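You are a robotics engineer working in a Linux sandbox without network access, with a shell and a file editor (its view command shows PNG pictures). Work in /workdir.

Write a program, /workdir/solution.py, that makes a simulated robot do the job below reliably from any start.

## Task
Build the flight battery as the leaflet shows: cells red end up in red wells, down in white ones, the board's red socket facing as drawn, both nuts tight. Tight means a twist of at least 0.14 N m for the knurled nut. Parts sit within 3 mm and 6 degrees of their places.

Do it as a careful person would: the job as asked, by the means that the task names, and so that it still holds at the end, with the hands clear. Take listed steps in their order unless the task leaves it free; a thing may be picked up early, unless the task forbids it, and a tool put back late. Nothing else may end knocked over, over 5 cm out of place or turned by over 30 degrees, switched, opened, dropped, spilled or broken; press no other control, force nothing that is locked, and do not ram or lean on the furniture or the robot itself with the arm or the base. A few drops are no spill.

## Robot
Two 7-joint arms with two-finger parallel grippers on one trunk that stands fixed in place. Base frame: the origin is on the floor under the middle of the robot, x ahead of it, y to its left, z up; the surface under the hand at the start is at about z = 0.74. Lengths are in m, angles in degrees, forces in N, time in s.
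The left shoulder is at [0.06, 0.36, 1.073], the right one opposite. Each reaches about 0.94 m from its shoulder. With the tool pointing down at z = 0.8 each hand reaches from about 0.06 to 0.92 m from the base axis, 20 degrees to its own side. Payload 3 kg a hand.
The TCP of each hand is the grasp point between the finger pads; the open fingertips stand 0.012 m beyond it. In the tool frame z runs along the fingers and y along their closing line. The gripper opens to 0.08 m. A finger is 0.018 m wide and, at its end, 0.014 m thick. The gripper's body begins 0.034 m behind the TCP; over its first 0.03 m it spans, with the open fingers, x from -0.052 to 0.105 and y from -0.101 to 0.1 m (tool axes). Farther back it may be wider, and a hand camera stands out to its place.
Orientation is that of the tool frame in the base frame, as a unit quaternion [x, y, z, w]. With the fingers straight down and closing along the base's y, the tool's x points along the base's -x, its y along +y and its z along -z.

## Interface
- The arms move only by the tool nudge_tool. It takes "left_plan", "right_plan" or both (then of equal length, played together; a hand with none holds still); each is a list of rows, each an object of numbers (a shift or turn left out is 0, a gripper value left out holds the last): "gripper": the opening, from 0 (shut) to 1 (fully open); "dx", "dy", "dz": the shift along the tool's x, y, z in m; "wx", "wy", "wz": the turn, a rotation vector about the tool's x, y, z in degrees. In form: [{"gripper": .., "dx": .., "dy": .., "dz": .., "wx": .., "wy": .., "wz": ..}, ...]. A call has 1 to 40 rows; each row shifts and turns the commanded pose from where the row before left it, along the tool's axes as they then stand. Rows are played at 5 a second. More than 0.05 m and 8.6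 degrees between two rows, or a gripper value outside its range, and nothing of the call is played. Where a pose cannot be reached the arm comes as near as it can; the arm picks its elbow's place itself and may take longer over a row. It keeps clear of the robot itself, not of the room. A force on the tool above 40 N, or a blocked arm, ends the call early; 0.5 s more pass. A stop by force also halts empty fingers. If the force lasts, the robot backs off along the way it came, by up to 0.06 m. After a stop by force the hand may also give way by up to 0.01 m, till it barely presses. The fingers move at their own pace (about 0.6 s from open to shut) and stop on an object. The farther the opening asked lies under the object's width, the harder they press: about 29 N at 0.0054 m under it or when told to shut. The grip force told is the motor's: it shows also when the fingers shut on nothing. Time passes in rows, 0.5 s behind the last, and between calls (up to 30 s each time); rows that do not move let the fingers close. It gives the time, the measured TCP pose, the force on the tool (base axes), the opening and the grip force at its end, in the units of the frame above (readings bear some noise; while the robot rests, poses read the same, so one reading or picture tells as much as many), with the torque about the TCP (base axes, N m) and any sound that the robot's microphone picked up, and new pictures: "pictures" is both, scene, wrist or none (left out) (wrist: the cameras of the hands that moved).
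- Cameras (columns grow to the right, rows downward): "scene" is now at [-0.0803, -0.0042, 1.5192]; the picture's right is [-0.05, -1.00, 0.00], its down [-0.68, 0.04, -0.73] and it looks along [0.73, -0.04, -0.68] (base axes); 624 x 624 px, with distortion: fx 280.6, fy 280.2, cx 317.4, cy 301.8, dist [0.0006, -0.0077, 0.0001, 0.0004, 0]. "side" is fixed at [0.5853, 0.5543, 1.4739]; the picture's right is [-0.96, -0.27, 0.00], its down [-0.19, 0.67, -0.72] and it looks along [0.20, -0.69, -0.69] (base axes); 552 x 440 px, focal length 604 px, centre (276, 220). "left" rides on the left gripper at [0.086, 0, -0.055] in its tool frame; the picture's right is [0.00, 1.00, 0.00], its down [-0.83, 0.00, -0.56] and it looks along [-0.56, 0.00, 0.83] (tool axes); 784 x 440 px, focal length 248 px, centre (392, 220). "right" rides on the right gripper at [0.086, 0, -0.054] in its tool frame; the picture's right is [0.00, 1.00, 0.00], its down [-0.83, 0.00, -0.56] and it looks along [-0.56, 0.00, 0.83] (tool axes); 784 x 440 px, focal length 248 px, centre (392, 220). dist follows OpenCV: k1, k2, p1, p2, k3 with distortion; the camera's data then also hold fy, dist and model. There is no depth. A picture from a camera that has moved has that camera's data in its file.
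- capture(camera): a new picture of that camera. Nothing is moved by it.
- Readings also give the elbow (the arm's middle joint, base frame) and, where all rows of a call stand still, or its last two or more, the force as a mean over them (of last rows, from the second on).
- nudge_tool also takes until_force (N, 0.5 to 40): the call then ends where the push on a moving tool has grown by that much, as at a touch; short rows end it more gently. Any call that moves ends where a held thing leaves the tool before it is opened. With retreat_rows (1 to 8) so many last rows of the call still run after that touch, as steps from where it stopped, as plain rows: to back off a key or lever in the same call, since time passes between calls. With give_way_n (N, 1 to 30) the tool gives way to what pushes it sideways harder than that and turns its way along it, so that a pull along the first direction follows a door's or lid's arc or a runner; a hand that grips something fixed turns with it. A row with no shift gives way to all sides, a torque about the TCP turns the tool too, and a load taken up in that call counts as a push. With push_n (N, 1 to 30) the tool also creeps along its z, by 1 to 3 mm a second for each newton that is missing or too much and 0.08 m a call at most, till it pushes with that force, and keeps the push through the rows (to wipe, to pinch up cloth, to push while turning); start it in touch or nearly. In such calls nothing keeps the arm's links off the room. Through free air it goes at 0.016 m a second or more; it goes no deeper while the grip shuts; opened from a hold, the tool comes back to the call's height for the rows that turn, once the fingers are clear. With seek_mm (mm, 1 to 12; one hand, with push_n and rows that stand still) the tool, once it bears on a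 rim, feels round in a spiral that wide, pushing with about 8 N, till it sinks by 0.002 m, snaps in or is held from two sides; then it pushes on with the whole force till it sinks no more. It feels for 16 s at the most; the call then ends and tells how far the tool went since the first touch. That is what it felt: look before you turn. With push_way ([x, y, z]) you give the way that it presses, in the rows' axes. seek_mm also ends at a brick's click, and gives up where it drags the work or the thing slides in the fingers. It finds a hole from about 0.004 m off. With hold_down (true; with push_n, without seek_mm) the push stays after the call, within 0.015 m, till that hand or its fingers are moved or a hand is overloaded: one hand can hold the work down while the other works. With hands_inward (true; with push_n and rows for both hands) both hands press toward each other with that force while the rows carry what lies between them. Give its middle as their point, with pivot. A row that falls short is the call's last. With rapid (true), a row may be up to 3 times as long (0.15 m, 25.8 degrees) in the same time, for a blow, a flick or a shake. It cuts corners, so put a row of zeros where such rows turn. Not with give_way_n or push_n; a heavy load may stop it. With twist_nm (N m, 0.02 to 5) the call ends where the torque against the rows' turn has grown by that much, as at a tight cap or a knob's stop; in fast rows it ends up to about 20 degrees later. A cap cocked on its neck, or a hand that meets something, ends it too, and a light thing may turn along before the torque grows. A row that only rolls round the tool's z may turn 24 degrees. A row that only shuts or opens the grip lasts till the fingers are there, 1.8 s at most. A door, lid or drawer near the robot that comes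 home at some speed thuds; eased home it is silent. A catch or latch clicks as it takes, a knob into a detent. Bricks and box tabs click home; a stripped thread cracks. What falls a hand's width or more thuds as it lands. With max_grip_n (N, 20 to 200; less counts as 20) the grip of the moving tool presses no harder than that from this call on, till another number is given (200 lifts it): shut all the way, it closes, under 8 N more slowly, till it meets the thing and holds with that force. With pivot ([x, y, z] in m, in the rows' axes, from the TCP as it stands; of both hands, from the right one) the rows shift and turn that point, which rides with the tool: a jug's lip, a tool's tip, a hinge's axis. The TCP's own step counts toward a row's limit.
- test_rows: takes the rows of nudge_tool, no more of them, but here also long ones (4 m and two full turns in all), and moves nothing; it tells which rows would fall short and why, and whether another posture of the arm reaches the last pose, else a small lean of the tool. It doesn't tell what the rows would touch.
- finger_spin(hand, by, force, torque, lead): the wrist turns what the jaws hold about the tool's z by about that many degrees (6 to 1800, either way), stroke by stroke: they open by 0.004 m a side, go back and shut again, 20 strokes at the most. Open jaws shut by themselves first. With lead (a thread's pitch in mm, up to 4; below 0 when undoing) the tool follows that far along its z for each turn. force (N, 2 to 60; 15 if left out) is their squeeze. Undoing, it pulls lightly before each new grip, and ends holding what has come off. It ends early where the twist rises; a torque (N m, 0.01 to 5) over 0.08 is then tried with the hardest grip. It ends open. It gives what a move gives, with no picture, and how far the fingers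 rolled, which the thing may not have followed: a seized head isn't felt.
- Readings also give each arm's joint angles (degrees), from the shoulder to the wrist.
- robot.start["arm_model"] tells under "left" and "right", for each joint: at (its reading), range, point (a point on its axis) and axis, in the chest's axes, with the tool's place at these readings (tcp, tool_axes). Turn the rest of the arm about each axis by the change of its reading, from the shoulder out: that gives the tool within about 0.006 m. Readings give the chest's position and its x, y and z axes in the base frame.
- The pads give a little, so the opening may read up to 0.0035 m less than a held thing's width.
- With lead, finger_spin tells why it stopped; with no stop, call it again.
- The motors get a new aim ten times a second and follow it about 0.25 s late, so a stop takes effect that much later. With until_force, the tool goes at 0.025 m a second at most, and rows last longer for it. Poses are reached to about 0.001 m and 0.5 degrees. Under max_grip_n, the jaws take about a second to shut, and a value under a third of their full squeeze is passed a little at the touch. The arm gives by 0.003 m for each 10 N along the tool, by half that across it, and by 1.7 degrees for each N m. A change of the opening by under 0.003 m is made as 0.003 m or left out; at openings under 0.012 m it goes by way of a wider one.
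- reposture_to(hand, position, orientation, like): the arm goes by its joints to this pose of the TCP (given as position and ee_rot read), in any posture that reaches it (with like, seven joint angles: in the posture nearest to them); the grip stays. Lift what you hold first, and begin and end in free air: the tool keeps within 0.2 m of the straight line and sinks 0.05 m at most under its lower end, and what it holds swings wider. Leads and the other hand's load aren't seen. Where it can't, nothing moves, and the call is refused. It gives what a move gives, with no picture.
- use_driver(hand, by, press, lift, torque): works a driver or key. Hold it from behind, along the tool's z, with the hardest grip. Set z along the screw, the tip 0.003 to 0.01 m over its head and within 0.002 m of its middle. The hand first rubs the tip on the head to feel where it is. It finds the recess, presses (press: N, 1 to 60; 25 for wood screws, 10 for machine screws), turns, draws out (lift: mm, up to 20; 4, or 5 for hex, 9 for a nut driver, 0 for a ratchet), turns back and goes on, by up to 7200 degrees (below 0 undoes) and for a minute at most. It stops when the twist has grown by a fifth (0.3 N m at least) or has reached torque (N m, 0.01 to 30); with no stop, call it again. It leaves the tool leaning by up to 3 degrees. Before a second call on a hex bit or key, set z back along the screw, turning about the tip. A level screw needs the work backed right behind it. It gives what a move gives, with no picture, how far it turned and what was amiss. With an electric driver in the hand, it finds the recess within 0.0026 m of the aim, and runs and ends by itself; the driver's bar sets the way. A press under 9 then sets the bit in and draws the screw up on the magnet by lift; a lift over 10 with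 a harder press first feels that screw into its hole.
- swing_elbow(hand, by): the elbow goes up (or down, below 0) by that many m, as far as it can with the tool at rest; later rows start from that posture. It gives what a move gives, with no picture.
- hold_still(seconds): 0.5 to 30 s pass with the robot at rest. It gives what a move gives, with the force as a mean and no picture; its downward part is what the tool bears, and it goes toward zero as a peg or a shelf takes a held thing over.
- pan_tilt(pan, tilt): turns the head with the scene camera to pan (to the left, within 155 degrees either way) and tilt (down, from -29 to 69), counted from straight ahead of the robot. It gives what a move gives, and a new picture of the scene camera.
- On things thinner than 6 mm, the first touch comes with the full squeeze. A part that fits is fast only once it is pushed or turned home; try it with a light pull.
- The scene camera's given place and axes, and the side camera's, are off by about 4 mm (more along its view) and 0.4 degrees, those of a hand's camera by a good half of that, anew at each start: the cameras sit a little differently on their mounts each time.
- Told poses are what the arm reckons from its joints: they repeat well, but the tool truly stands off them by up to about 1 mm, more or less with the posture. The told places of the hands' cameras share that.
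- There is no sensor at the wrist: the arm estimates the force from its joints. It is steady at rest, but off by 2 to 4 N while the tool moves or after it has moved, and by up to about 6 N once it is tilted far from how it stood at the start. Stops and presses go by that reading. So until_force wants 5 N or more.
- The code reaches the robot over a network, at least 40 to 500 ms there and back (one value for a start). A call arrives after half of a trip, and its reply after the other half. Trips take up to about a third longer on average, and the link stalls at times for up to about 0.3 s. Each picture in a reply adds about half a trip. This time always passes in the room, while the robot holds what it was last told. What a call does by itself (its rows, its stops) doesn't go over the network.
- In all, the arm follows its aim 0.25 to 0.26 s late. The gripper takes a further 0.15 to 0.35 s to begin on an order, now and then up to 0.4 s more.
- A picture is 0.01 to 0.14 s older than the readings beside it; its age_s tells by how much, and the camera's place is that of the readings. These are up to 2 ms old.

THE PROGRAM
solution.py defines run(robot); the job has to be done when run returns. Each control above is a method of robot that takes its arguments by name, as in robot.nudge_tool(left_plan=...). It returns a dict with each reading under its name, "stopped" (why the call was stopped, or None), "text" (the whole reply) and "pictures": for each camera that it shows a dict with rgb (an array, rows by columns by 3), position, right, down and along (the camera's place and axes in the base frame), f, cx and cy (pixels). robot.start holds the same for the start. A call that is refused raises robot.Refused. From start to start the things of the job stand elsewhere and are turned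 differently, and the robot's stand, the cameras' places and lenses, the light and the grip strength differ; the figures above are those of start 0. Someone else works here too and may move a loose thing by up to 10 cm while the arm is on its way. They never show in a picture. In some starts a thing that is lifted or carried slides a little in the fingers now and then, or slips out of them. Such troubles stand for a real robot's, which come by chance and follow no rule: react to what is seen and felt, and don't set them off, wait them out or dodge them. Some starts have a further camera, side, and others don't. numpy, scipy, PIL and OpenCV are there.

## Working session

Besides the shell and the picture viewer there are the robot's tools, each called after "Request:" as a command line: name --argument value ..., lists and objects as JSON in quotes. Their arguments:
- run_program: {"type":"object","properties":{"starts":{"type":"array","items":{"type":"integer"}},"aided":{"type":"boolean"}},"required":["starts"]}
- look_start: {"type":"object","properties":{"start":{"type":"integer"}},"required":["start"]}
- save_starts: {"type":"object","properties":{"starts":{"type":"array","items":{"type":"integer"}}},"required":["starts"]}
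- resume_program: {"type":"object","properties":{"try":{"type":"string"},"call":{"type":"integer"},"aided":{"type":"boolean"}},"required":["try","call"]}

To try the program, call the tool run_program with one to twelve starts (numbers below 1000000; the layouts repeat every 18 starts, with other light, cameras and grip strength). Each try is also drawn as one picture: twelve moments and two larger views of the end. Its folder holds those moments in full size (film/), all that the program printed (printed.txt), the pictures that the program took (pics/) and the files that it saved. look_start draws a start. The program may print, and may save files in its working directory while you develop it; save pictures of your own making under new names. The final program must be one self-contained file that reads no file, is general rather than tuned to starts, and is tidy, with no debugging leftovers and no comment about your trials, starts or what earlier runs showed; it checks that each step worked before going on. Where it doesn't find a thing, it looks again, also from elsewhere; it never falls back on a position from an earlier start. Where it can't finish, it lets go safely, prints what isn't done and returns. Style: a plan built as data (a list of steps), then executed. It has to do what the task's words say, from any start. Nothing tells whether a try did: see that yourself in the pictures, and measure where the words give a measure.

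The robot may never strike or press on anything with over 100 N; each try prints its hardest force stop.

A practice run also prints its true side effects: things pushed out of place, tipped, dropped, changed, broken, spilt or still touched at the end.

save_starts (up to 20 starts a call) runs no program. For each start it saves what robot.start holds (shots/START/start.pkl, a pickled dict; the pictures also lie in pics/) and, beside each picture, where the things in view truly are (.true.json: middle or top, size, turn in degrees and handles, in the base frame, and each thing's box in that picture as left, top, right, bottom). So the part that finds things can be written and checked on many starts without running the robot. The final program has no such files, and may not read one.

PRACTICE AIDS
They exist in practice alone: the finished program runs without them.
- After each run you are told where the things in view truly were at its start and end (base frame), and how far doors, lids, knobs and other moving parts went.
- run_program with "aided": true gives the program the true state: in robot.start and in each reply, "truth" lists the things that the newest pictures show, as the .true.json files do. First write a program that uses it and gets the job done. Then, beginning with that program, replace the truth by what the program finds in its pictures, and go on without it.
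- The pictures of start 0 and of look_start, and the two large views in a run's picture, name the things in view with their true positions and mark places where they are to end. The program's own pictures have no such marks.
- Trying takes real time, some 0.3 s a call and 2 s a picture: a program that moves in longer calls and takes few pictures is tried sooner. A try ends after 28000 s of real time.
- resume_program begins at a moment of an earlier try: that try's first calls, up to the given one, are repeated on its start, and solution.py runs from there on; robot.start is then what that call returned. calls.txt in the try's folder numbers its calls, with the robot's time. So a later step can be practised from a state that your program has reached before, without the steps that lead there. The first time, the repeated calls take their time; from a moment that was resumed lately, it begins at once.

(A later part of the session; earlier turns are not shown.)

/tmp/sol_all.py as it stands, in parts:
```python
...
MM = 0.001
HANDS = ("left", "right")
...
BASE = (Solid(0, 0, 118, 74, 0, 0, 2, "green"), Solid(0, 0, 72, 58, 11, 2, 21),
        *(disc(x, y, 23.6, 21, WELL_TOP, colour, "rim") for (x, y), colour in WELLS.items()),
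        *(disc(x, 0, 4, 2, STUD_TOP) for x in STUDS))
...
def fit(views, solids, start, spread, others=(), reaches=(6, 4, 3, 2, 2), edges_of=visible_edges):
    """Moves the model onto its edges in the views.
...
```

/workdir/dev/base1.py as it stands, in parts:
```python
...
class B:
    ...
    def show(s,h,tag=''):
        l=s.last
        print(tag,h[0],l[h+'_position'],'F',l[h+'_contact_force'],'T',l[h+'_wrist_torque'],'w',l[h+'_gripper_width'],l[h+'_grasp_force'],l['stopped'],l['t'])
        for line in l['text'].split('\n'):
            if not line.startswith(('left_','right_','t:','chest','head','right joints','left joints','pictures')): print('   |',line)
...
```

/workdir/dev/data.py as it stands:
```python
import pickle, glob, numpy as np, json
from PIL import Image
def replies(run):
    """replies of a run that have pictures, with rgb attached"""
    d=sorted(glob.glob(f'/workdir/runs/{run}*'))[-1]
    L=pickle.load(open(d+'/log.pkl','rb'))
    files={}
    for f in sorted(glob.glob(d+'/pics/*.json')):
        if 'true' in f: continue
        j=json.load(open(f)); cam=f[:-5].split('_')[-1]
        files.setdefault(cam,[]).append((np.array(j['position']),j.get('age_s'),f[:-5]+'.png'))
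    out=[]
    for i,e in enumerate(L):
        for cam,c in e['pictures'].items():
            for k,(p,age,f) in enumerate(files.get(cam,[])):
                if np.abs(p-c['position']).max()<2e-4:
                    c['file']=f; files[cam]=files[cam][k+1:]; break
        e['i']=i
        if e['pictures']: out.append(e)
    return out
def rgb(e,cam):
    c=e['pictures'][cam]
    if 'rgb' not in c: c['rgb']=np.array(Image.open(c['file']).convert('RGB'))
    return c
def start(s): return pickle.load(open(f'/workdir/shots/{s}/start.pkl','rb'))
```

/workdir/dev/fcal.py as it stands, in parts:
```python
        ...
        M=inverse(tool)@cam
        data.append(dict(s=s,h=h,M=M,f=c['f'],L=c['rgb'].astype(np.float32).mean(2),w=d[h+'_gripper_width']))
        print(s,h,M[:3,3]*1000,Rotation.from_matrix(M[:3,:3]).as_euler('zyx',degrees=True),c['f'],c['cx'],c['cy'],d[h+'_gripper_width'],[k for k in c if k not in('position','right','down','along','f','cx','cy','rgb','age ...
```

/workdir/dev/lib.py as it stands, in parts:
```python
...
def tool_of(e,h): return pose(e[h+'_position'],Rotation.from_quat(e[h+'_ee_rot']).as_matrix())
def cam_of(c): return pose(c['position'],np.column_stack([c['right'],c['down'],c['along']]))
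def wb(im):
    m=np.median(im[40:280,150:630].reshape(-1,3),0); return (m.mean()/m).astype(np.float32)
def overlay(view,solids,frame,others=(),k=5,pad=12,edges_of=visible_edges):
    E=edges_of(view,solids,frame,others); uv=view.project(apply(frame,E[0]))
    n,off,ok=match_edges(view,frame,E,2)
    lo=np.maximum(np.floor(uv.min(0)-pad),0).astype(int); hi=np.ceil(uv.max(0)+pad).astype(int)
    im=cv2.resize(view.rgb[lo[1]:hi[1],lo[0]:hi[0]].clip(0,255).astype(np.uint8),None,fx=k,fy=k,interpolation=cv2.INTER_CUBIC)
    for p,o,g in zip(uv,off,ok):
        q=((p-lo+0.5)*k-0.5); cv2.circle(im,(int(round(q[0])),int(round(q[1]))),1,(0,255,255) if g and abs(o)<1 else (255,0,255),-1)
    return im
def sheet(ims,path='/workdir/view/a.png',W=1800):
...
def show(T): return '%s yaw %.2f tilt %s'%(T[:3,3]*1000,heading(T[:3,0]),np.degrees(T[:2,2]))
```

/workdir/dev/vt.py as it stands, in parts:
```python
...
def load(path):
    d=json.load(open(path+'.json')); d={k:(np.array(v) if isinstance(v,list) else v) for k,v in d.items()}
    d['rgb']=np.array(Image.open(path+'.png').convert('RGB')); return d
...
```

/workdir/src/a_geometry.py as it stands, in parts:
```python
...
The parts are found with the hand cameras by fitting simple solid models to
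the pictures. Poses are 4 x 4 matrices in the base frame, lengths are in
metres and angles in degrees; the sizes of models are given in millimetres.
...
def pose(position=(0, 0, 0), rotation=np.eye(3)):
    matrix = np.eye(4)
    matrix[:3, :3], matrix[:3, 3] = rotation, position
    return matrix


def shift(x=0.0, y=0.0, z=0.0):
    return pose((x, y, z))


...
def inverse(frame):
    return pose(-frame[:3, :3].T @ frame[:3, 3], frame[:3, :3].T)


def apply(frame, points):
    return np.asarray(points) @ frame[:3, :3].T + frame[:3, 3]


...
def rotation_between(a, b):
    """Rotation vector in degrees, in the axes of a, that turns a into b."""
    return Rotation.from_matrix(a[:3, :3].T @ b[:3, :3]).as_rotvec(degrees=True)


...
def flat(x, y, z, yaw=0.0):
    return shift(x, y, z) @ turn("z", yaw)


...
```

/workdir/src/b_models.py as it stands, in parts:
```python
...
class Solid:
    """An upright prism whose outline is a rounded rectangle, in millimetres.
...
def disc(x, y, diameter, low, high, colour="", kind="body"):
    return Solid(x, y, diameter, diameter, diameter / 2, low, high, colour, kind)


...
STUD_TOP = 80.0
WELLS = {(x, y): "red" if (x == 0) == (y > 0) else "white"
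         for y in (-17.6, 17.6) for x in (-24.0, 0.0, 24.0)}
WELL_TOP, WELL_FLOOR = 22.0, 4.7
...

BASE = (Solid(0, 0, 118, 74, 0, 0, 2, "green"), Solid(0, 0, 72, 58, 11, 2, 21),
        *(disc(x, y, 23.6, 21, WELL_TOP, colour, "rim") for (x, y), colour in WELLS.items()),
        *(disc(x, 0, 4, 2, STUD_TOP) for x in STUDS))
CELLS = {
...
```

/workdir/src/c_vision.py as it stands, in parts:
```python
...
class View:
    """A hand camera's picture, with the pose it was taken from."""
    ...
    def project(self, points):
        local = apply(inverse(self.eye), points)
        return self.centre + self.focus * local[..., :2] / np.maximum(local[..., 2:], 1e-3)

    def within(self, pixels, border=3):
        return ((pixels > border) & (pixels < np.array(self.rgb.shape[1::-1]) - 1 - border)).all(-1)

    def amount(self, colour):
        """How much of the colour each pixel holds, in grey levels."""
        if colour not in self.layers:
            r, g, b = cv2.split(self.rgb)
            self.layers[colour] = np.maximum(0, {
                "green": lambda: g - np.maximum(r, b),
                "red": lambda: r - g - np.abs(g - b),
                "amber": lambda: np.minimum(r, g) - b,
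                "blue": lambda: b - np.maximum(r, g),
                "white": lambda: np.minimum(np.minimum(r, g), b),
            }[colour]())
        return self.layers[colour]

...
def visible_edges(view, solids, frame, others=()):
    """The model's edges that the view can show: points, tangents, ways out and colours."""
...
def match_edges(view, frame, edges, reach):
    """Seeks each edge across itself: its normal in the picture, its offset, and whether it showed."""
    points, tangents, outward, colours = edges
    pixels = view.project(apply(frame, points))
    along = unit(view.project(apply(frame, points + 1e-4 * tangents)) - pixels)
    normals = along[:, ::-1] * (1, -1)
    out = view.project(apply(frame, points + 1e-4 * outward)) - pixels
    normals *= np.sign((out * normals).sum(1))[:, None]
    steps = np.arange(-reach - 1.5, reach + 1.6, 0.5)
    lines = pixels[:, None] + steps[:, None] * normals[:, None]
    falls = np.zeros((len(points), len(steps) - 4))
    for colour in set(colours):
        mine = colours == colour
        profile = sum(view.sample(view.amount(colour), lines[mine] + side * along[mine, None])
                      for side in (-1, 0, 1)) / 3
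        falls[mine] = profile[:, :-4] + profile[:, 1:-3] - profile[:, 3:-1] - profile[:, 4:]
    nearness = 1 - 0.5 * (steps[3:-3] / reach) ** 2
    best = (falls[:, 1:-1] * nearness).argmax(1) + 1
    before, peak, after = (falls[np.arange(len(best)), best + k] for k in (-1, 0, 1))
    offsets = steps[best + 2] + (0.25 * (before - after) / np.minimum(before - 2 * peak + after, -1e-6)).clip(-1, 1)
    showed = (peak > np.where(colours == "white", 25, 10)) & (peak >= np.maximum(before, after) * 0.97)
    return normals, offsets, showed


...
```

View /workdir/view/a.png

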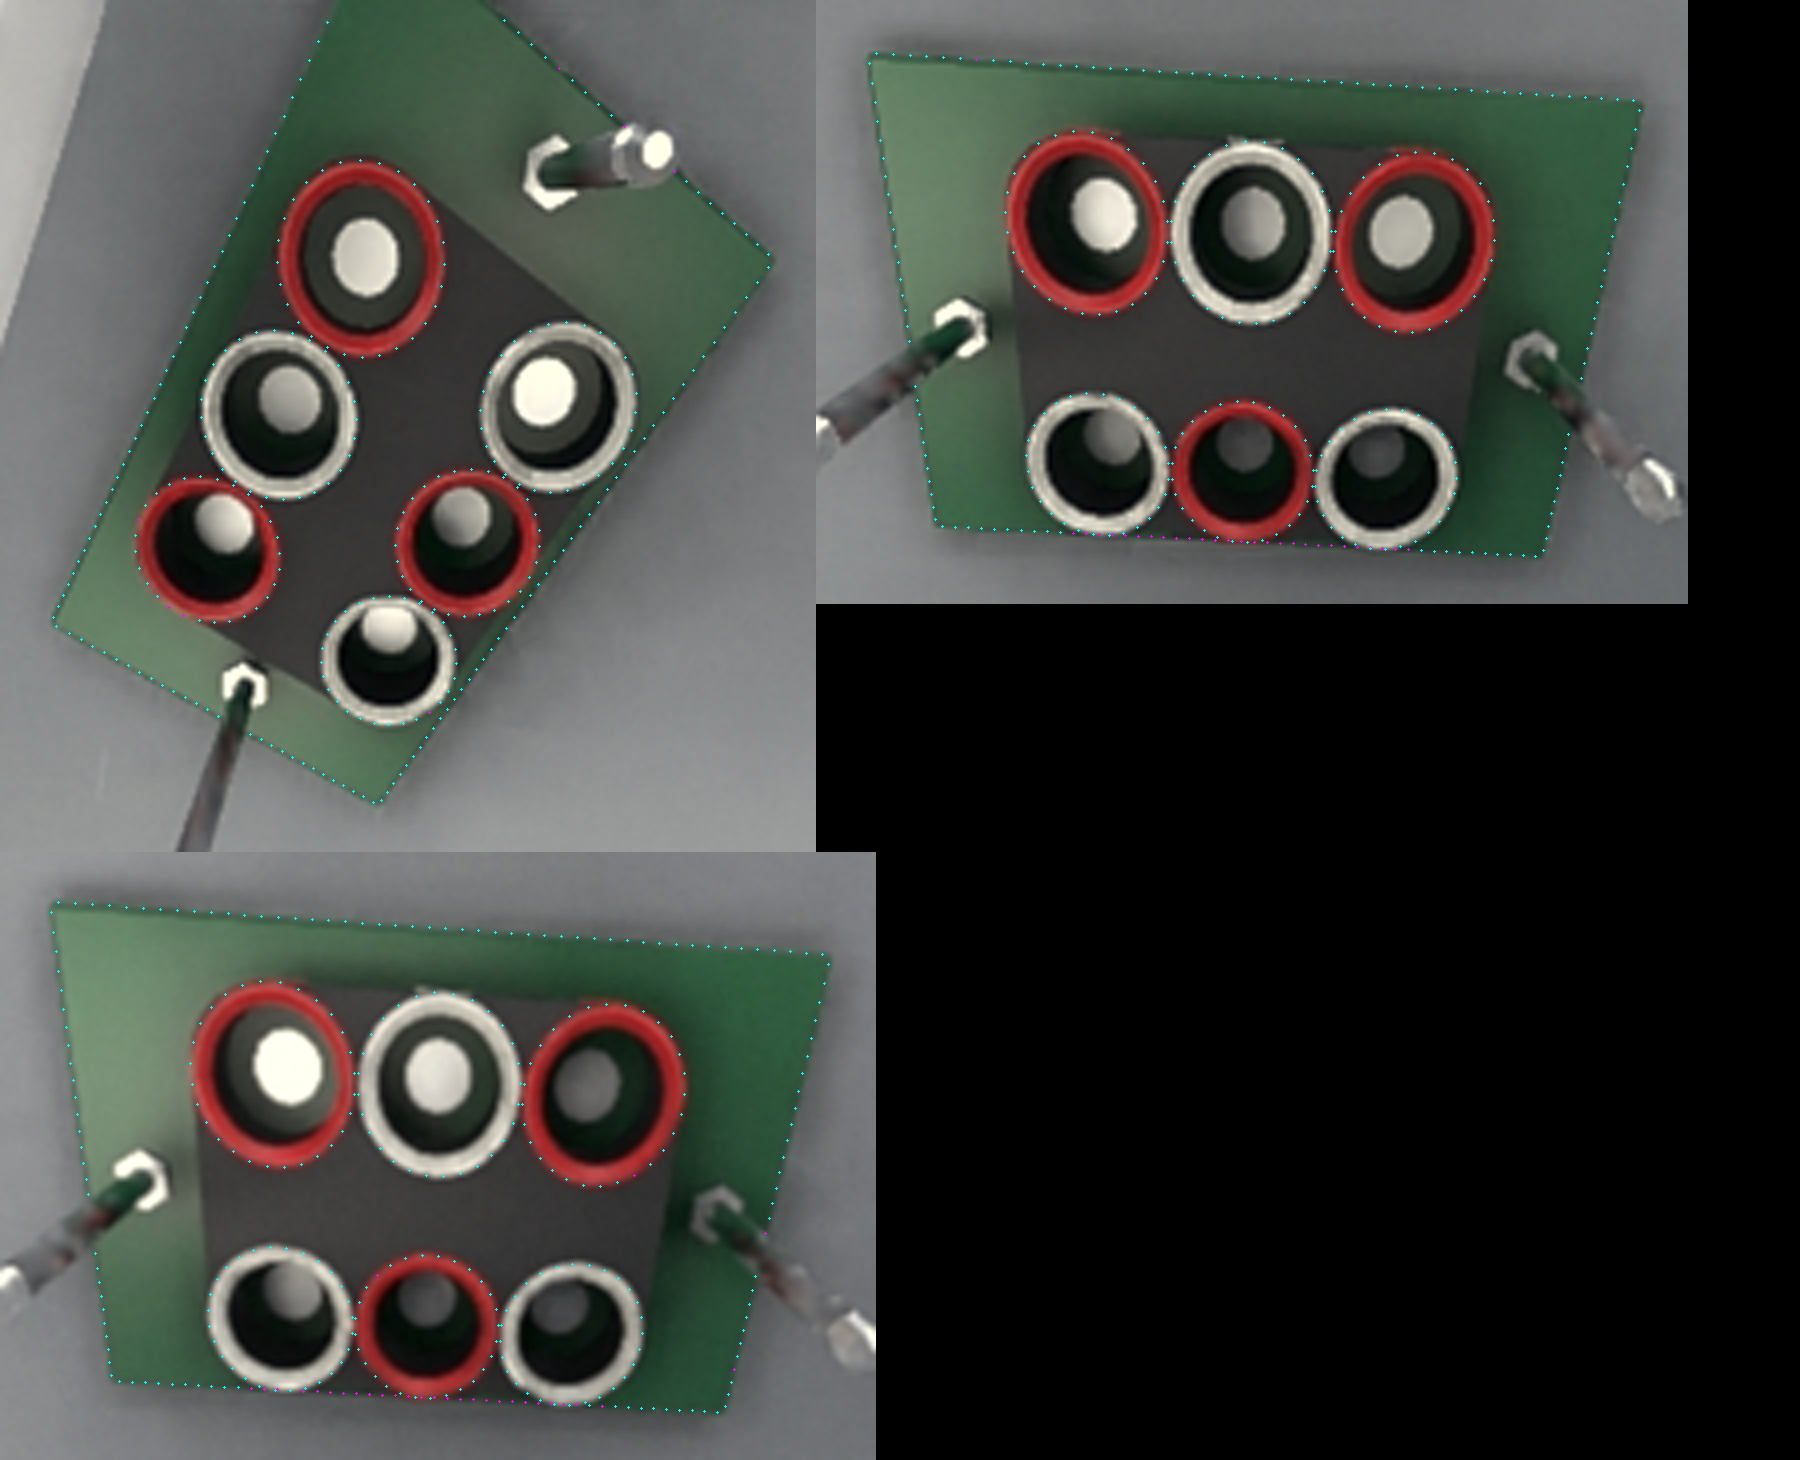

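```bash
cd /workdir/dev; cat > t2.py <<'E'
from lib import *
from scipy.optimize import least_squares
R=replies('015'); e0=R[0]
obs=[]; Ms={}
for hi,(h,rr) in enumerate((('right',R[1:9]),('left',R[10:18]))):
    M=inverse(tool_of(e0,h))@cam_of(e0['pictures'][h]); bal=wb(rgb(e0,h)['rgb']); Ms[h]=M
    for e in rr:
        v=View(rgb(e,h),tool_of(e,h),M,0.08,bal)
        F=fit([v],BASE,flat(0.603,-0.043,0.74,-93),(5,5,3,0.01,0.01,5))
        E=visible_edges(v,BASE,F.pose); n,off,ok=match_edges(v,F.pose,E,2); ok&=np.abs(off)<1.2
        uv=v.project(apply(F.pose,E[0]))+n*off[:,None]
        obs.append(dict(hi=hi,v=v,M=M,P=E[0][ok]/MM,col=E[3][ok],uv=uv[ok],n=n[ok]))
names='L W t h px py Dr Dw bias'.split(); s0=np.array([118,74,2,22,24,17.6,23.6,23.6,0])
def mount(M,q): return pose(q[:3]*MM,Rotation.from_rotvec(q[3:6],degrees=True).as_matrix())@M
def res(x):
    L,W,t,h,px,py,Dr,Dw,bias=x[20:]; out=[]
    for o in obs:
        q=x[10*o['hi']:10*o['hi']+10]; P=o['P'].copy(); g=o['col']=='green'
        P[g]*=(L/118,W/74,t/2)
        c=np.c_[np.round(P[~g,0]/24),np.sign(P[~g,1])]; D=np.where(o['col'][~g]=='red',Dr,Dw)
        P[~g,:2]=c*(px,py)+(P[~g,:2]-c*(24,17.6))*(D/23.6)[:,None]; P[~g,2]=h
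        o['v'].eye=o['v'].tool@mount(o['M'],q)
        uv=o['v'].project(apply(flat(0.603+q[6]*MM,-0.043+q[7]*MM,0.74+q[8]*MM,-93+q[9]),P*MM))
        out.append(((o['uv']-uv)*o['n']).sum(1)-bias)
    return np.concatenate(out+[[x[8]*10,x[18]*10]])
r=least_squares(res,np.r_[np.zeros(20),s0],loss='soft_l1',f_scale=0.3)
print(r.x[:10]);print(r.x[10:20]);print(dict(zip(names,r.x[20:].round(2))),np.std(r.fun))
Mt={h:mount(Ms[h],r.x[10*i:10*i+6]) for i,h in enumerate(('right','left'))}
for h in Mt: print(h,Mt[h][:3,3]*1000,Rotation.from_matrix(Mt[h][:3,:3]).as_euler('zyx',degrees=True))
pickle.dump(Mt,open('/tmp/Mt30.pkl','wb'))
for o in obs:
    v=o['v']; F=fit([v],BASE,flat(0.603,-0.043,0.74,-93),(5,5,3,0.01,0.01,5)); print(show(F.pose))
E
python t2.py
```

```text
[-0.35  3.13  4.35  0.25 -0.17 -0.11 -0.19  0.01  0.    0.29]
[-1.9  -1.13  8.44  0.16  0.02 -0.16 -0.37 -0.2   0.    0.08]
{'L': np.float64(115.1), 'W': np.float64(71.81), 't': np.float64(-1.24), 'h': np.float64(17.15), 'px': np.float64(23.65), 'py': np.float64(17.25), 'Dr': np.float64(22.52), 'Dw': np.float64(22.5), 'bias': np.float64(0.5)} 0.3124410177056236
right [ 85.72   3.69 -49.42] [ 89.81 -34.47   0.11]
left [ 84.49  -0.91 -47.02] [ 89.71 -34.27  -0.02]
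[603.24 -43.53 732.72] yaw -92.69 tilt [-0.  0.]
[603.45 -44.03 732.03] yaw -92.78 tilt [-0.  0.]
[603.34 -43.   733.05] yaw -92.74 tilt [-0.  0.]
[603.73 -43.08 732.36] yaw -92.75 tilt [-0. -0.]
[603.06 -42.45 732.8 ] yaw -92.75 tilt [ 0. -0.]
[603.15 -41.51 730.9 ] yaw -92.63 tilt [ 0. -0.]
[601.96 -42.91 732.7 ] yaw -92.79 tilt [ 0. -0.]
[601.35 -43.18 732.53] yaw -92.75 tilt [0. 0.]
[603.13 -42.49 732.7 ] yaw -92.87 tilt [-0. -0.]
[603.48 -42.34 732.62] yaw -92.95 tilt [-0. -0.]
[603.03 -43.13 733.  ] yaw -92.91 tilt [-0.  0.]
[604.02 -42.96 732.26] yaw -92.89 tilt [-0.  0.]
[602.52 -43.87 732.73] yaw -92.93 tilt [0. 0.]
[602.64 -44.28 732.55] yaw -92.87 tilt [-0.  0.]
[601.94 -43.37 732.61] yaw -92.98 tilt [ 0. -0.]
[601.23 -43.37 732.06] yaw -93.00 tilt [ 0. -0.]
```

```bash
cd /workdir/dev; cat > t2.py <<'E'
from lib import *
from scipy.optimize import least_squares
R=replies('015'); e0=R[0]
obs=[]; Ms={}
for hi,(h,rr) in enumerate((('right',R[1:9]),('left',R[10:18]))):
    M=inverse(tool_of(e0,h))@cam_of(e0['pictures'][h]); bal=wb(rgb(e0,h)['rgb']); Ms[h]=M
    for e in rr:
        v=View(rgb(e,h),tool_of(e,h),M,0.08,bal)
        F=fit([v],BASE,flat(0.603,-0.043,0.74,-93),(5,5,3,0.01,0.01,5))
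        E=visible_edges(v,BASE,F.pose); n,off,ok=match_edges(v,F.pose,E,2); ok&=np.abs(off)<1.2
        uv=v.project(apply(F.pose,E[0]))+n*off[:,None]
        obs.append(dict(hi=hi,v=v,M=M,P=E[0][ok]/MM,col=E[3][ok],uv=uv[ok],n=n[ok]))
names='L W t h px py Dr Dw bg br bw fr fl'.split(); s0=np.array([118,74,2,22,24,17.6,23.6,23.6,0,0,0,247.6,247.6])
def mount(M,q): return pose(q[:3]*MM,Rotation.from_rotvec(q[3:6],degrees=True).as_matrix())@M
def res(x,sig):
    L,W,t,h,px,py,Dr,Dw,bg,br,bw,fr,fl=x[20:33]; out=[]
    for k,o in enumerate(obs):
        q=x[10*o['hi']:10*o['hi']+10]; P=o['P'].copy(); g=o['col']=='green'
        P[g]*=(L/118,W/74,t/2)
        c=np.c_[np.round(P[~g,0]/24),np.sign(P[~g,1])]; D=np.where(o['col'][~g]=='red',Dr,Dw)
        P[~g,:2]=c*(px,py)+(P[~g,:2]-c*(24,17.6))*(D/23.6)[:,None]; P[~g,2]=h
        o['v'].eye=o['v'].tool@mount(np.eye(4),np.r_[0,0,0,x[33+3*k:36+3*k]])@mount(o['M'],q); o['v'].focus=(fr,fl)[o['hi']]
        uv=o['v'].project(apply(flat(0.603+q[6]*MM,-0.043+q[7]*MM,0.74+q[8]*MM,-93+q[9]),P*MM))
        out.append(((o['uv']-uv)*o['n']).sum(1)-np.where(g,bg,np.where(o['col']=='red',br,bw)))
    return np.concatenate(out+[[x[8]*10,x[18]*10],(x[20:33]-s0)/sig,x[33:]/0.04*0.3])
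for tag,sig in (('free',[9]*11+[1e-3]*2),('freef',[9]*13),('px',[9,9,9,9,1e-3,9,9,9,9,9,9,1e-3,1e-3]),('px,f',[9,9,9,9,1e-3,9,9,9,9,9,9,9,9])):
    r=least_squares(res,np.r_[np.zeros(20),s0,np.zeros(48)],args=(np.array(sig),),x_scale='jac')
    print(tag,r.cost,np.std(r.fun));print(r.x[:10]);print(r.x[10:20]);print({a:float(b) for a,b in zip(names,r.x[20:].round(2))}, np.std(r.x[33:]))
E
python t2.py
```

```text
free 119.70705366733432 0.22548119435121872
[-0.01  3.36  1.75  0.28 -0.13 -0.27 -0.08 -0.01  0.    0.45]
[-1.64 -1.34  5.87  0.11  0.09 -0.07 -0.35 -0.18 -0.   -0.01]
{'L': 116.97, 'W': 73.3, 't': -0.22, 'h': 17.92, 'px': 23.9, 'py': 17.43, 'Dr': 22.53, 'Dw': 22.77, 'bg': -0.09, 'br': 0.65, 'bw': 0.48, 'fr': 247.6, 'fl': 247.6} 0.0497725606708475
freef 115.59508445995782 0.22157459774609736
[-0.54  3.3   2.25  0.26 -0.26 -0.22 -0.08 -0.01  0.    0.38]
[-1.68 -1.33  5.64  0.12 -0.   -0.08 -0.35 -0.18 -0.   -0.  ]
{'L': 117.47, 'W': 73.54, 't': -0.4, 'h': 17.76, 'px': 24.03, 'py': 17.52, 'Dr': 22.6, 'Dw': 22.84, 'bg': 0.01, 'br': 0.69, 'bw': 0.51, 'fr': 244.84, 'fl': 246.26} 0.04936144095254799
px 120.44986129730326 0.22617971862609698
[ 0.14  3.38  0.99  0.28 -0.12 -0.27 -0.08 -0.01  0.    0.45]
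[-1.48 -1.35  5.12  0.11  0.1  -0.07 -0.35 -0.18 -0.   -0.02]
{'L': 117.57, 'W': 73.75, 't': -0.14, 'h': 17.95, 'px': 24.0, 'py': 17.5, 'Dr': 22.68, 'Dw': 22.91, 'bg': -0.22, 'br': 0.61, 'bw': 0.44, 'fr': 247.6, 'fl': 247.6} 0.050154533570438475
px,f 115.63261110729687 0.22161055993690776
[-0.55  3.29  2.38  0.26 -0.26 -0.22 -0.08 -0.01  0.    0.38]
[-1.69 -1.33  5.76  0.12  0.01 -0.08 -0.35 -0.18 -0.   -0.  ]
{'L': 117.33, 'W': 73.44, 't': -0.4, 'h': 17.77, 'px': 24.0, 'py': 17.5, 'Dr': 22.57, 'Dw': 22.81, 'bg': 0.03, 'br': 0.7, 'bw': 0.51, 'fr': 244.97, 'fl': 246.4} 0.049328637939831624
```

```bash
cd /workdir; python - <<'E'
import re
s=open('src/b_models.py').read()
s=s.replace("for y in (-17.6, 17.6)","for y in (-17.5, 17.5)")
s=s.replace('Solid(0, 0, 118, 74, 0, 0, 2, "green"), Solid(0, 0, 72, 58, 11, 2, 21)','Solid(0, 0, 117.4, 73.5, 0, 1, 4, "green"), Solid(0, 0, 72, 58, 11, 4, 21)')
s=s.replace("disc(x, y, 23.6, 21","disc(x, y, 23.4, 21").replace("disc(x, 0, 4, 2, STUD_TOP)","disc(x, 0, 4, 4, STUD_TOP)")
open('src/b_models.py','w').write(s)
s=open('src/c_vision.py').read()
s=s.replace('''                "white": lambda''','''                "black": lambda: 255 - (r + g + b) / 3,
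                "white": lambda''').replace('np.where(colours == "white", 25, 10)','np.where(np.isin(colours, ("white", "black")), 25, 10)')
open('src/c_vision.py','w').write(s)
E
cd dev; cat > t3.py <<'E'
from lib import *
from scipy.optimize import least_squares
R=replies('015'); e0=R[0]
G0=np.array([9.,-9,12,-9,10.3,9.3,0,0])  # xfront ztop ztip xback t1 t2 slope1 slope2
def pads(opening,G):
    xf,zt,ztip,xb,t1,t2,s1,s2=G; half=opening/MM/2; P=[];T=[];O=[]
    for side in (-1,1):
        for z in np.linspace(-7,9,12): P.append((xf,side*(half+t1+s1*z),z));T.append((0,0,1));O.append((0,side,0))
        for x in np.linspace(-7,7,12): P.append((x,side*(half+t2+s2*x),zt));T.append((1,0,0));O.append((0,side,0))
        for y in np.linspace(1.5,8,6): P.append((xf,side*(half+y),ztip));T.append((0,1,0));O.append((0,0,1))
        for y in np.linspace(1.5,8,6): P.append((xb,side*(half+y),zt));T.append((0,1,0));O.append((-1,0,0))
    return np.array(P)*MM,np.array(T,float),np.array(O,float),np.full(len(P),'black')
def mount(M,q): return pose(np.array(q[:3])*MM,Rotation.from_rotvec(q[3:6],degrees=True).as_matrix())@M
Q={'right':[0.14,3.38,0.99-4.1,0.28,-0.12,-0.27],'left':[-1.48,-1.35,5.12-4.1,0.11,0.1,-0.07]}
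obs=[];ims=[]
for e in R[1:]:
    h=list(e['pictures'])[0]
    if e[h+'_grasp_force']>1: continue
    M=mount(inverse(tool_of(e0,h))@cam_of(e0['pictures'][h]),Q[h]); bal=wb(rgb(e0,h)['rgb'])
    w=e[h+'_gripper_width']; v=View(rgb(e,h),tool_of(e,h),M,w,bal); eo=lambda view,s,f,o:pads(view.opening,G0)
    F=fit([v],None,v.tool,(3,3,3,0.2,0.01,0.2),edges_of=eo,reaches=(10,6,4,3,2))
    D=inverse(v.tool)@F.pose; print(h,w,D[:3,3]*1000,rotation_between(np.eye(4),D),round(F.quality,2))
    E=pads(w,G0); n,off,ok=match_edges(v,F.pose,E,3); uv=v.project(apply(F.pose,E[0]))+n*off[:,None]
    obs.append(dict(v=v,w=w,uv=uv,n=n,ok=ok,h=h))
    if e['i'] in (2,35,62): ims.append(overlay(v,None,F.pose,edges_of=eo,k=5))
sheet(ims)
def res(x):
    out=[]
    for o in obs:
        d=x[8:11] if o['h']=='right' else -x[8:11]
        P=pads(o['w'],x[:8])[0]+d*MM; out.append((((o['uv']-o['v'].project(apply(o['v'].tool,P)))*o['n']).sum(1))[o['ok']])
    return np.concatenate(out+[(x[:8]-G0)/5])
r=least_squares(res,np.r_[G0,0,0,0],loss='soft_l1',f_scale=0.3); print(r.x,np.std(r.fun),np.median(np.abs(r.fun)))
E
python t3.py
```

```text
right 0.08 [-1.38  0.64 -1.26] [ 0.14 -0.   -0.12] 0.44
right 0.08 [-1.41  0.55  4.65] [ 0.19 -0.   -0.12] 0.72
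right 0.08 [-1.44  0.7   0.78] [ 0.03 -0.   -0.02] 0.46
right 0.08 [-1.41  0.59  4.66] [ 0.21  0.   -0.13] 0.74
right 0.08 [-1.41  0.7   2.21] [ 0.01 -0.   -0.01] 0.38
right 0.08 [-1.42  0.56  4.61] [ 0.16 -0.   -0.1 ] 0.69
right 0.08 [-1.43  0.78 -0.35] [-0.15 -0.    0.13] 0.49
right 0.08 [-1.41  0.55  4.64] [ 0.17  0.   -0.11] 0.62
right 0.08 [-1.43  0.59  4.64] [ 0.19 -0.   -0.12] 0.75
left 0.08 [-1.45  0.07 -1.49] [-0.02 -0.    0.02] 0.42
left 0.08 [-1.45  0.07 -1.47] [-0.02 -0.    0.01] 0.42
left 0.08 [-1.42  0.08  1.73] [ 0.05 -0.   -0.02] 0.42
left 0.08 [-1.42  0.1  -1.51] [-0.02 -0.    0.02] 0.44
left 0.08 [-1.48  0.03 -1.47] [-0.03 -0.    0.02] 0.4
left 0.08 [-1.51  0.03 -1.48] [-0.05 -0.    0.03] 0.4
left 0.08 [-1.42  0.06  1.16] [-0. -0.  0.] 0.39
left 0.08 [-1.4   0.08 -1.61] [-0.01 -0.    0.01] 0.42
left 0.08 [-1.37  0.09 -1.62] [ 0.   -0.    0.01] 0.47
right 0.08 [-1.44  0.68 -1.12] [ 0.15 -0.   -0.13] 0.47
right 0.0304 [-3.28  0.43  5.92] [-0.01 -0.    0.  ] 0.79
right 0.0304 [-3.27  0.42  5.96] [ 0.01 -0.   -0.01] 0.76
right 0.0304 [-6.23 -0.76  3.11] [ 0.04 -0.   -0.04] 0.44
right 0.0403 [-5.83 -1.    2.57] [ 0.06 -0.   -0.06] 0.42
right 0.0403 [-2.46  0.46  5.45] [ 0.05 -0.   -0.03] 0.78
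right 0.0399 [-2.35  0.47  5.4 ] [ 0.06 -0.   -0.04] 0.76
right 0.0399 [-2.39  0.47  5.4 ] [ 0.06 -0.   -0.04] 0.75
right 0.0399 [-2.25  0.51 -0.47] [ 0.07 -0.   -0.06] 0.44
right 0.0399 [-2.46  0.47  5.43] [ 0.06 -0.   -0.04] 0.78
left 0.0296 [-7.37  0.15  5.82] [ 0.01 -0.   -0.  ] 0.38
left 0.0296 [-3.25  0.14  5.66] [-0. -0.  0.] 0.72
left 0.0304 [-3.28  0.15  5.62] [ 0.01 -0.   -0.01] 0.79
left 0.0304 [-3.24  0.15  5.63] [ 0.03 -0.   -0.01] 0.78
left 0.0302 [-2.93  0.15  5.44] [ 0. -0. -0.] 0.75
left 0.0302 [-2.96  0.16  5.46] [ 0. -0. -0.] 0.81
[ 8.36 -5.71 10.03 -8.14  9.61  8.15 -0.   -0.    0.    0.42  0.12] 2.590126052017652 0.6243169410567715
```

View /workdir/view/a.png

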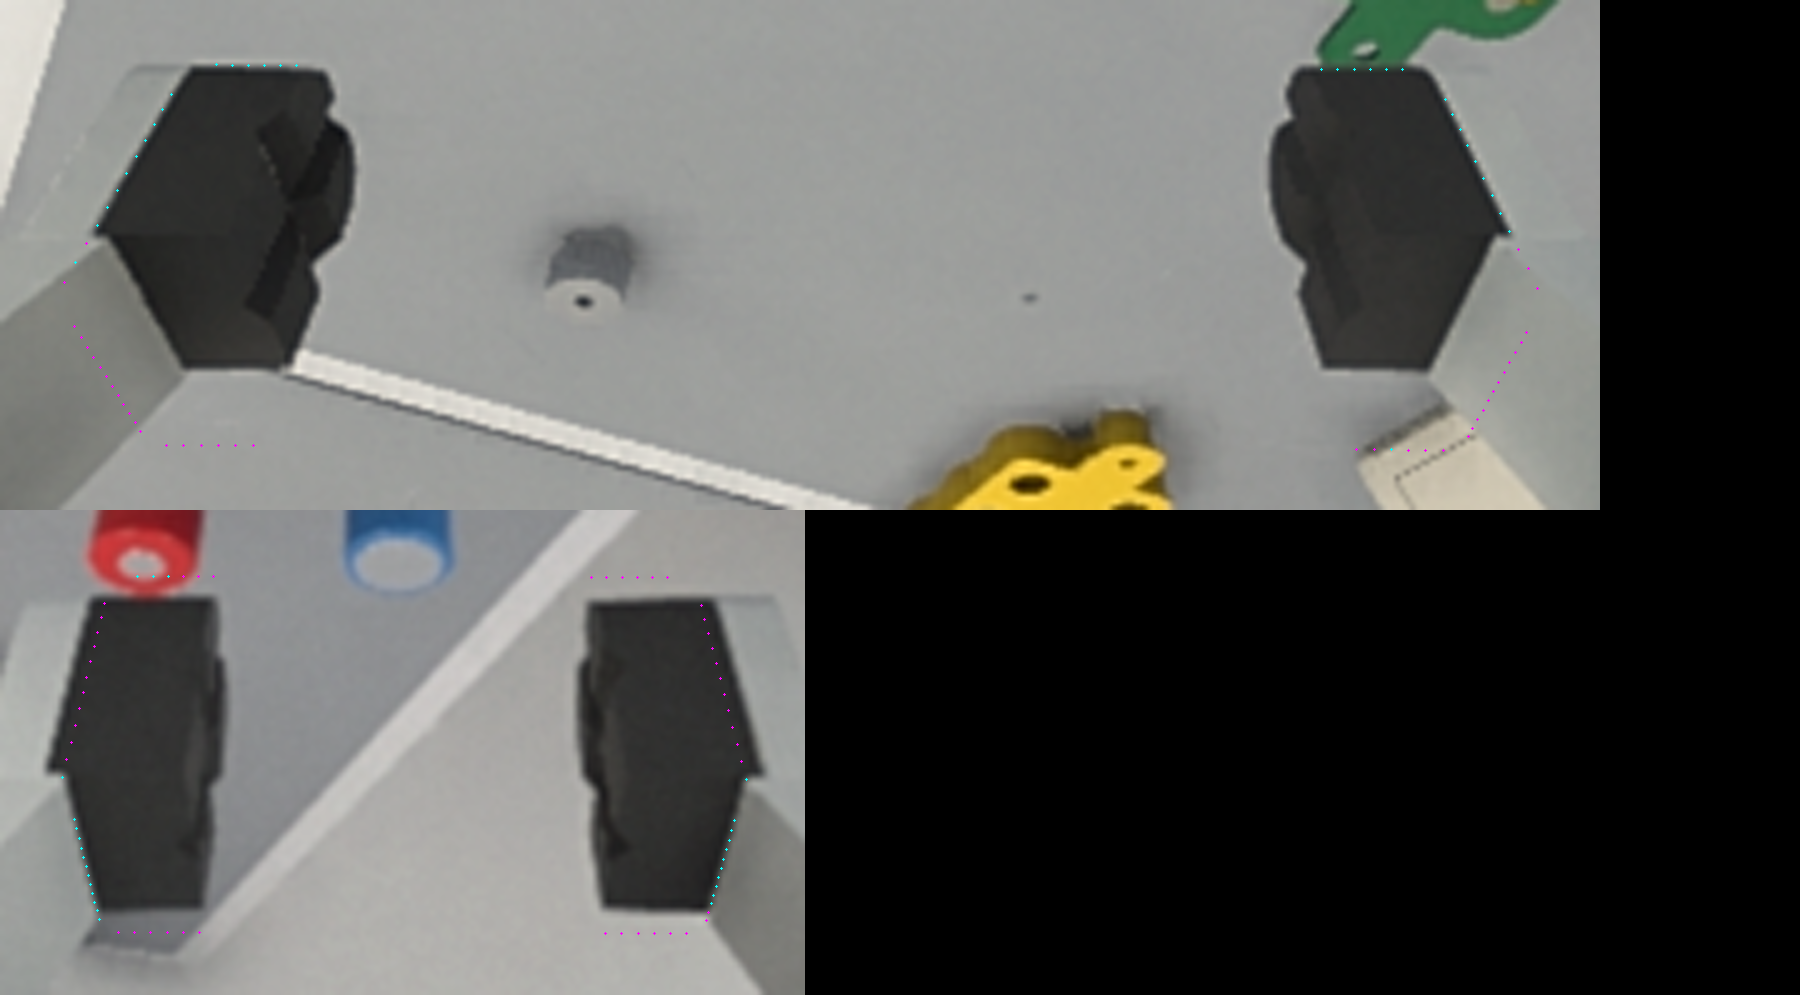

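```bash
cd /workdir/dev; cat > t3.py <<'E'
from lib import *
from scipy.optimize import least_squares
R=replies('015'); e0=R[0]
G0=np.array([9.,-4,11,-9,9,8,0,0])  # xfront ztop ztip xback t1 t2 slope1 slope2
def pads(opening,G):
    xf,zt,ztip,xb,t1,t2,s1,s2=G; half=opening/MM/2; P=[];T=[];O=[]
    for side in (-1,1):
        for z in np.linspace(-3,9,12): P.append((xf,side*(half+t1+s1*z),z));T.append((0,0,1));O.append((0,side,0))
        for x in np.linspace(-7,7,12): P.append((x,side*(half+t2+s2*x),zt));T.append((1,0,0));O.append((0,side,0))
        for y in np.linspace(1.5,7,6): P.append((xf,side*(half+y),ztip));T.append((0,1,0));O.append((0,0,1))
        for y in np.linspace(1.5,7,6): P.append((xb,side*(half+y),zt));T.append((0,1,0));O.append((-1,0,0))
    return np.array(P)*MM,np.array(T,float),np.array(O,float),np.full(len(P),'black')
def mount(M,q): return pose(np.array(q[:3])*MM,Rotation.from_rotvec(q[3:6],degrees=True).as_matrix())@M
Q={'right':[0.14,3.38,0.99-4.1,0.28,-0.12,-0.27],'left':[-1.48,-1.35,5.12-4.1,0.11,0.1,-0.07]}
V=[]
for e in R[1:]:
    h=list(e['pictures'])[0]
    if e[h+'_grasp_force']>1: continue
    M=mount(inverse(tool_of(e0,h))@cam_of(e0['pictures'][h]),Q[h]); bal=wb(rgb(e0,h)['rgb'])
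    V.append((e,h,View(rgb(e,h),tool_of(e,h),M,e[h+'_gripper_width'],bal)))
G=G0.copy()
for it in range(4):
    obs=[];ims=[]
    for e,h,v in V:
        w=v.opening; eo=lambda view,s,f,o:pads(view.opening,G)
        F=fit([v],None,v.tool,(3,3,3,0.2,0.01,0.2),edges_of=eo,reaches=(10,6,4,3,2))
        D=inverse(v.tool)@F.pose
        if it==3: print(h,w,D[:3,3]*1000,rotation_between(np.eye(4),D),round(F.quality,2))
        E=pads(w,G); n,off,ok=match_edges(v,F.pose,E,4); uv=v.project(apply(F.pose,E[0]))+n*off[:,None]
        obs.append(dict(v=v,w=w,uv=uv,n=n,ok=ok,h=h))
        if e['i'] in (2,35,62): ims.append(overlay(v,None,F.pose,edges_of=eo,k=5))
    def res(x):
        out=[]
        for o in obs:
            d=np.r_[x[8],x[9],x[10]] if o['h']=='right' else np.r_[-x[8],x[11],-x[10]]
            P=pads(o['w'],x[:8])[0]+d*MM; out.append((((o['uv']-o['v'].project(apply(o['v'].tool,P)))*o['n']).sum(1))[o['ok']])
        return np.concatenate(out+[(x[:8]-G0)/5,x[6:8]*1000])
    r=least_squares(res,np.r_[G+1e-3,0.01,0.01,0.01,0.01],loss='soft_l1',f_scale=0.3); print(r.x,np.std(r.fun),np.median(np.abs(r.fun))); G=r.x[:8]
sheet(ims)
E
python t3.py
```

```text
[ 8.92 -5.89  9.5  -7.67  9.42  7.97 -0.   -0.    0.03  0.59  0.09  0.08] 0.4847739102946416 0.1724987423009861
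[ 8.89 -5.9   9.52 -7.65  9.43  7.97 -0.    0.    0.03  0.59  0.09  0.08] 0.4417376792968602 0.1696116597383571
[ 8.88 -5.9   9.52 -7.65  9.43  7.97 -0.    0.    0.03  0.59  0.09  0.08] 0.4511229448857382 0.1705011525254884
right 0.08 [0.03 0.66 0.11] [ 0.22 -0.   -0.15] 1.0
right 0.08 [0.05 0.66 0.12] [ 0.23 -0.   -0.17] 0.96
right 0.08 [0.04 0.68 0.11] [ 0.24 -0.   -0.17] 0.99
right 0.08 [0.02 0.69 0.12] [ 0.23 -0.   -0.17] 0.99
right 0.08 [-0.01  0.66  0.08] [ 0.17 -0.   -0.11] 0.81
right 0.08 [-0.01  0.66  0.07] [ 0.17 -0.   -0.12] 0.85
right 0.08 [0.08 0.67 0.14] [ 0.22 -0.   -0.16] 0.86
right 0.08 [0.06 0.65 0.11] [ 0.21  0.   -0.18] 0.86
right 0.08 [0.03 0.69 0.11] [ 0.24 -0.   -0.17] 0.96
left 0.08 [-0.02  0.07 -0.09] [-0.04 -0.    0.02] 1.0
left 0.08 [-0.03  0.06 -0.08] [-0.04 -0.    0.02] 1.0
left 0.08 [-0.02  0.09 -0.11] [-0.01 -0.    0.02] 1.0
left 0.08 [-0.04  0.07 -0.09] [-0.03 -0.    0.02] 1.0
left 0.08 [-0.06  0.04 -0.07] [-0.04 -0.    0.03] 1.0
left 0.08 [-0.09  0.04 -0.08] [-0.04 -0.    0.03] 0.99
left 0.08 [-0.01  0.03 -0.15] [ 0.03  0.   -0.01] 0.85
left 0.08 [ 0.01  0.04 -0.15] [ 0.03 -0.   -0.01] 0.9
left 0.08 [-0.01  0.07 -0.08] [-0.03  0.    0.01] 1.0
right 0.08 [0.03 0.69 0.13] [ 0.23 -0.   -0.17] 1.0
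right 0.0304 [-0.13  0.58  0.16] [ 0.07 -0.   -0.06] 0.97
right 0.0304 [-0.1   0.59  0.21] [ 0.11 -0.   -0.08] 1.0
right 0.0304 [-0.05  0.57  0.17] [ 0.1  -0.   -0.09] 1.0
right 0.0403 [0.08 0.59 0.09] [ 0.15 -0.   -0.12] 1.0
right 0.0403 [0.07 0.59 0.07] [ 0.1   0.   -0.07] 0.83
right 0.0399 [0.19 0.6  0.01] [ 0.15  0.   -0.11] 0.99
right 0.0399 [0.16 0.6  0.01] [ 0.1   0.   -0.06] 0.83
right 0.0399 [0.15 0.59 0.05] [ 0.15 -0.   -0.11] 1.0
right 0.0399 [0.1  0.6  0.04] [ 0.1   0.   -0.06] 0.83
left 0.0296 [-0.11  0.08 -0.04] [-0.    0.    0.01] 1.0
left 0.0296 [-0.06  0.08 -0.04] [-0.02  0.    0.02] 0.94
left 0.0304 [-0.14  0.09  0.  ] [-0.02  0.    0.02] 1.0
left 0.0304 [-0.15  0.09 -0.02] [-0.02 -0.    0.03] 0.99
left 0.0302 [ 0.13  0.1  -0.18] [-0.01  0.    0.01] 1.0
left 0.0302 [ 0.14  0.1  -0.19] [-0.01  0.    0.01] 1.0
[ 8.89 -5.9   9.52 -7.65  9.43  7.97 -0.    0.    0.03  0.59  0.09  0.08] 0.45117376841774315 0.17041768082124192
```

```bash
cd /workdir; cat >> src/c_vision.py <<'E'


def pad_edges(view, *_):
    """The edges of the black finger pads that face the hand's camera."""
    half = view.opening / MM / 2
    front, back, top, tip = 8.9, -7.65, -5.9, 9.5
    rows = []
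    for side in (-1, 1):
        rows += [((front, side * (half + 9.43), z), (0, 0, 1), (0, side, 0)) for z in np.linspace(-4, 8, 12)]
        rows += [((x, side * (half + 7.97), top), (1, 0, 0), (0, side, 0)) for x in np.linspace(-6, 7, 12)]
        for y in side * (half + np.linspace(1.5, 7, 6)):
            rows += [((front, y, tip), (0, 1, 0), (0, 0, 1)), ((back, y, top), (0, 1, 0), (-1, 0, 0))]
    points, tangents, outward = np.array(rows, float).transpose(1, 0, 2)
    return points * MM, tangents, outward, np.full(len(rows), "black")


def true_mount(view):
    """Where the camera really sits on the tool, judged by the fingers it sees; None if they don't show."""
    starts = [view.tool @ shift(0, y, z) for y in (0, -3 * MM, 3 * MM) for z in (0, -3 * MM, 3 * MM)]
    best = max((fit([view], (), start, (4, 4, 4, 0.25, 0.01, 0.25), reaches=(10, 6, 4, 2, 2), edges_of=pad_edges)
                for start in starts), key=lambda result: result.quality)
    return inverse(best.pose) @ view.eye if best.quality > 0.65 else None
E
cd dev; cat >> lib.py <<'E'
def start_views(s):
    d=start(s); V=[]
    for h in HANDS:
        c=d['pictures'][h]; T=tool_of(d,h); M=inverse(T)@cam_of(c); bal=wb(c['rgb'])
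        M2=true_mount(View(c,T,M,d[h+'_gripper_width'],bal))
        V.append(View(c,T,M2,d[h+'_gripper_width'],bal)); V[-1].D=M2@inverse(M)
    return V
E
cat > t4.py <<'E'
from lib import *
ims=[];A=[]
for s in range(18):
    V=start_views(s)
    for v in V: A.append(np.r_[v.D[:3,3]*1000,rotation_between(np.eye(4),v.D)])
    f=f'/workdir/shots/{s}/pics/000_right.true.json'
    try: T=json.load(open(f))
    except: continue
    T=T if isinstance(T,list) else T[list(T)[0]]
    for t in T:
        if t['name']=='knurled nut':
            for v in V:
                u=v.project(np.array(t['centre'])).round().astype(int)
                if v.within(u,20): ims.append(cv2.resize(v.rgb[u[1]-18:u[1]+18,u[0]-18:u[0]+18].clip(0,255).astype(np.uint8),None,fx=5,fy=5,interpolation=cv2.INTER_CUBIC))
A=np.array(A);print(A.mean(0),A.std(0),np.abs(A).max(0))
sheet(ims)
E
python t4.py
```

```text
Traceback (most recent call last):
  File "/workdir/dev/t4.py", line 10, in <module>
    for t in T:
             ^
TypeError: 'float' object is not iterable
```

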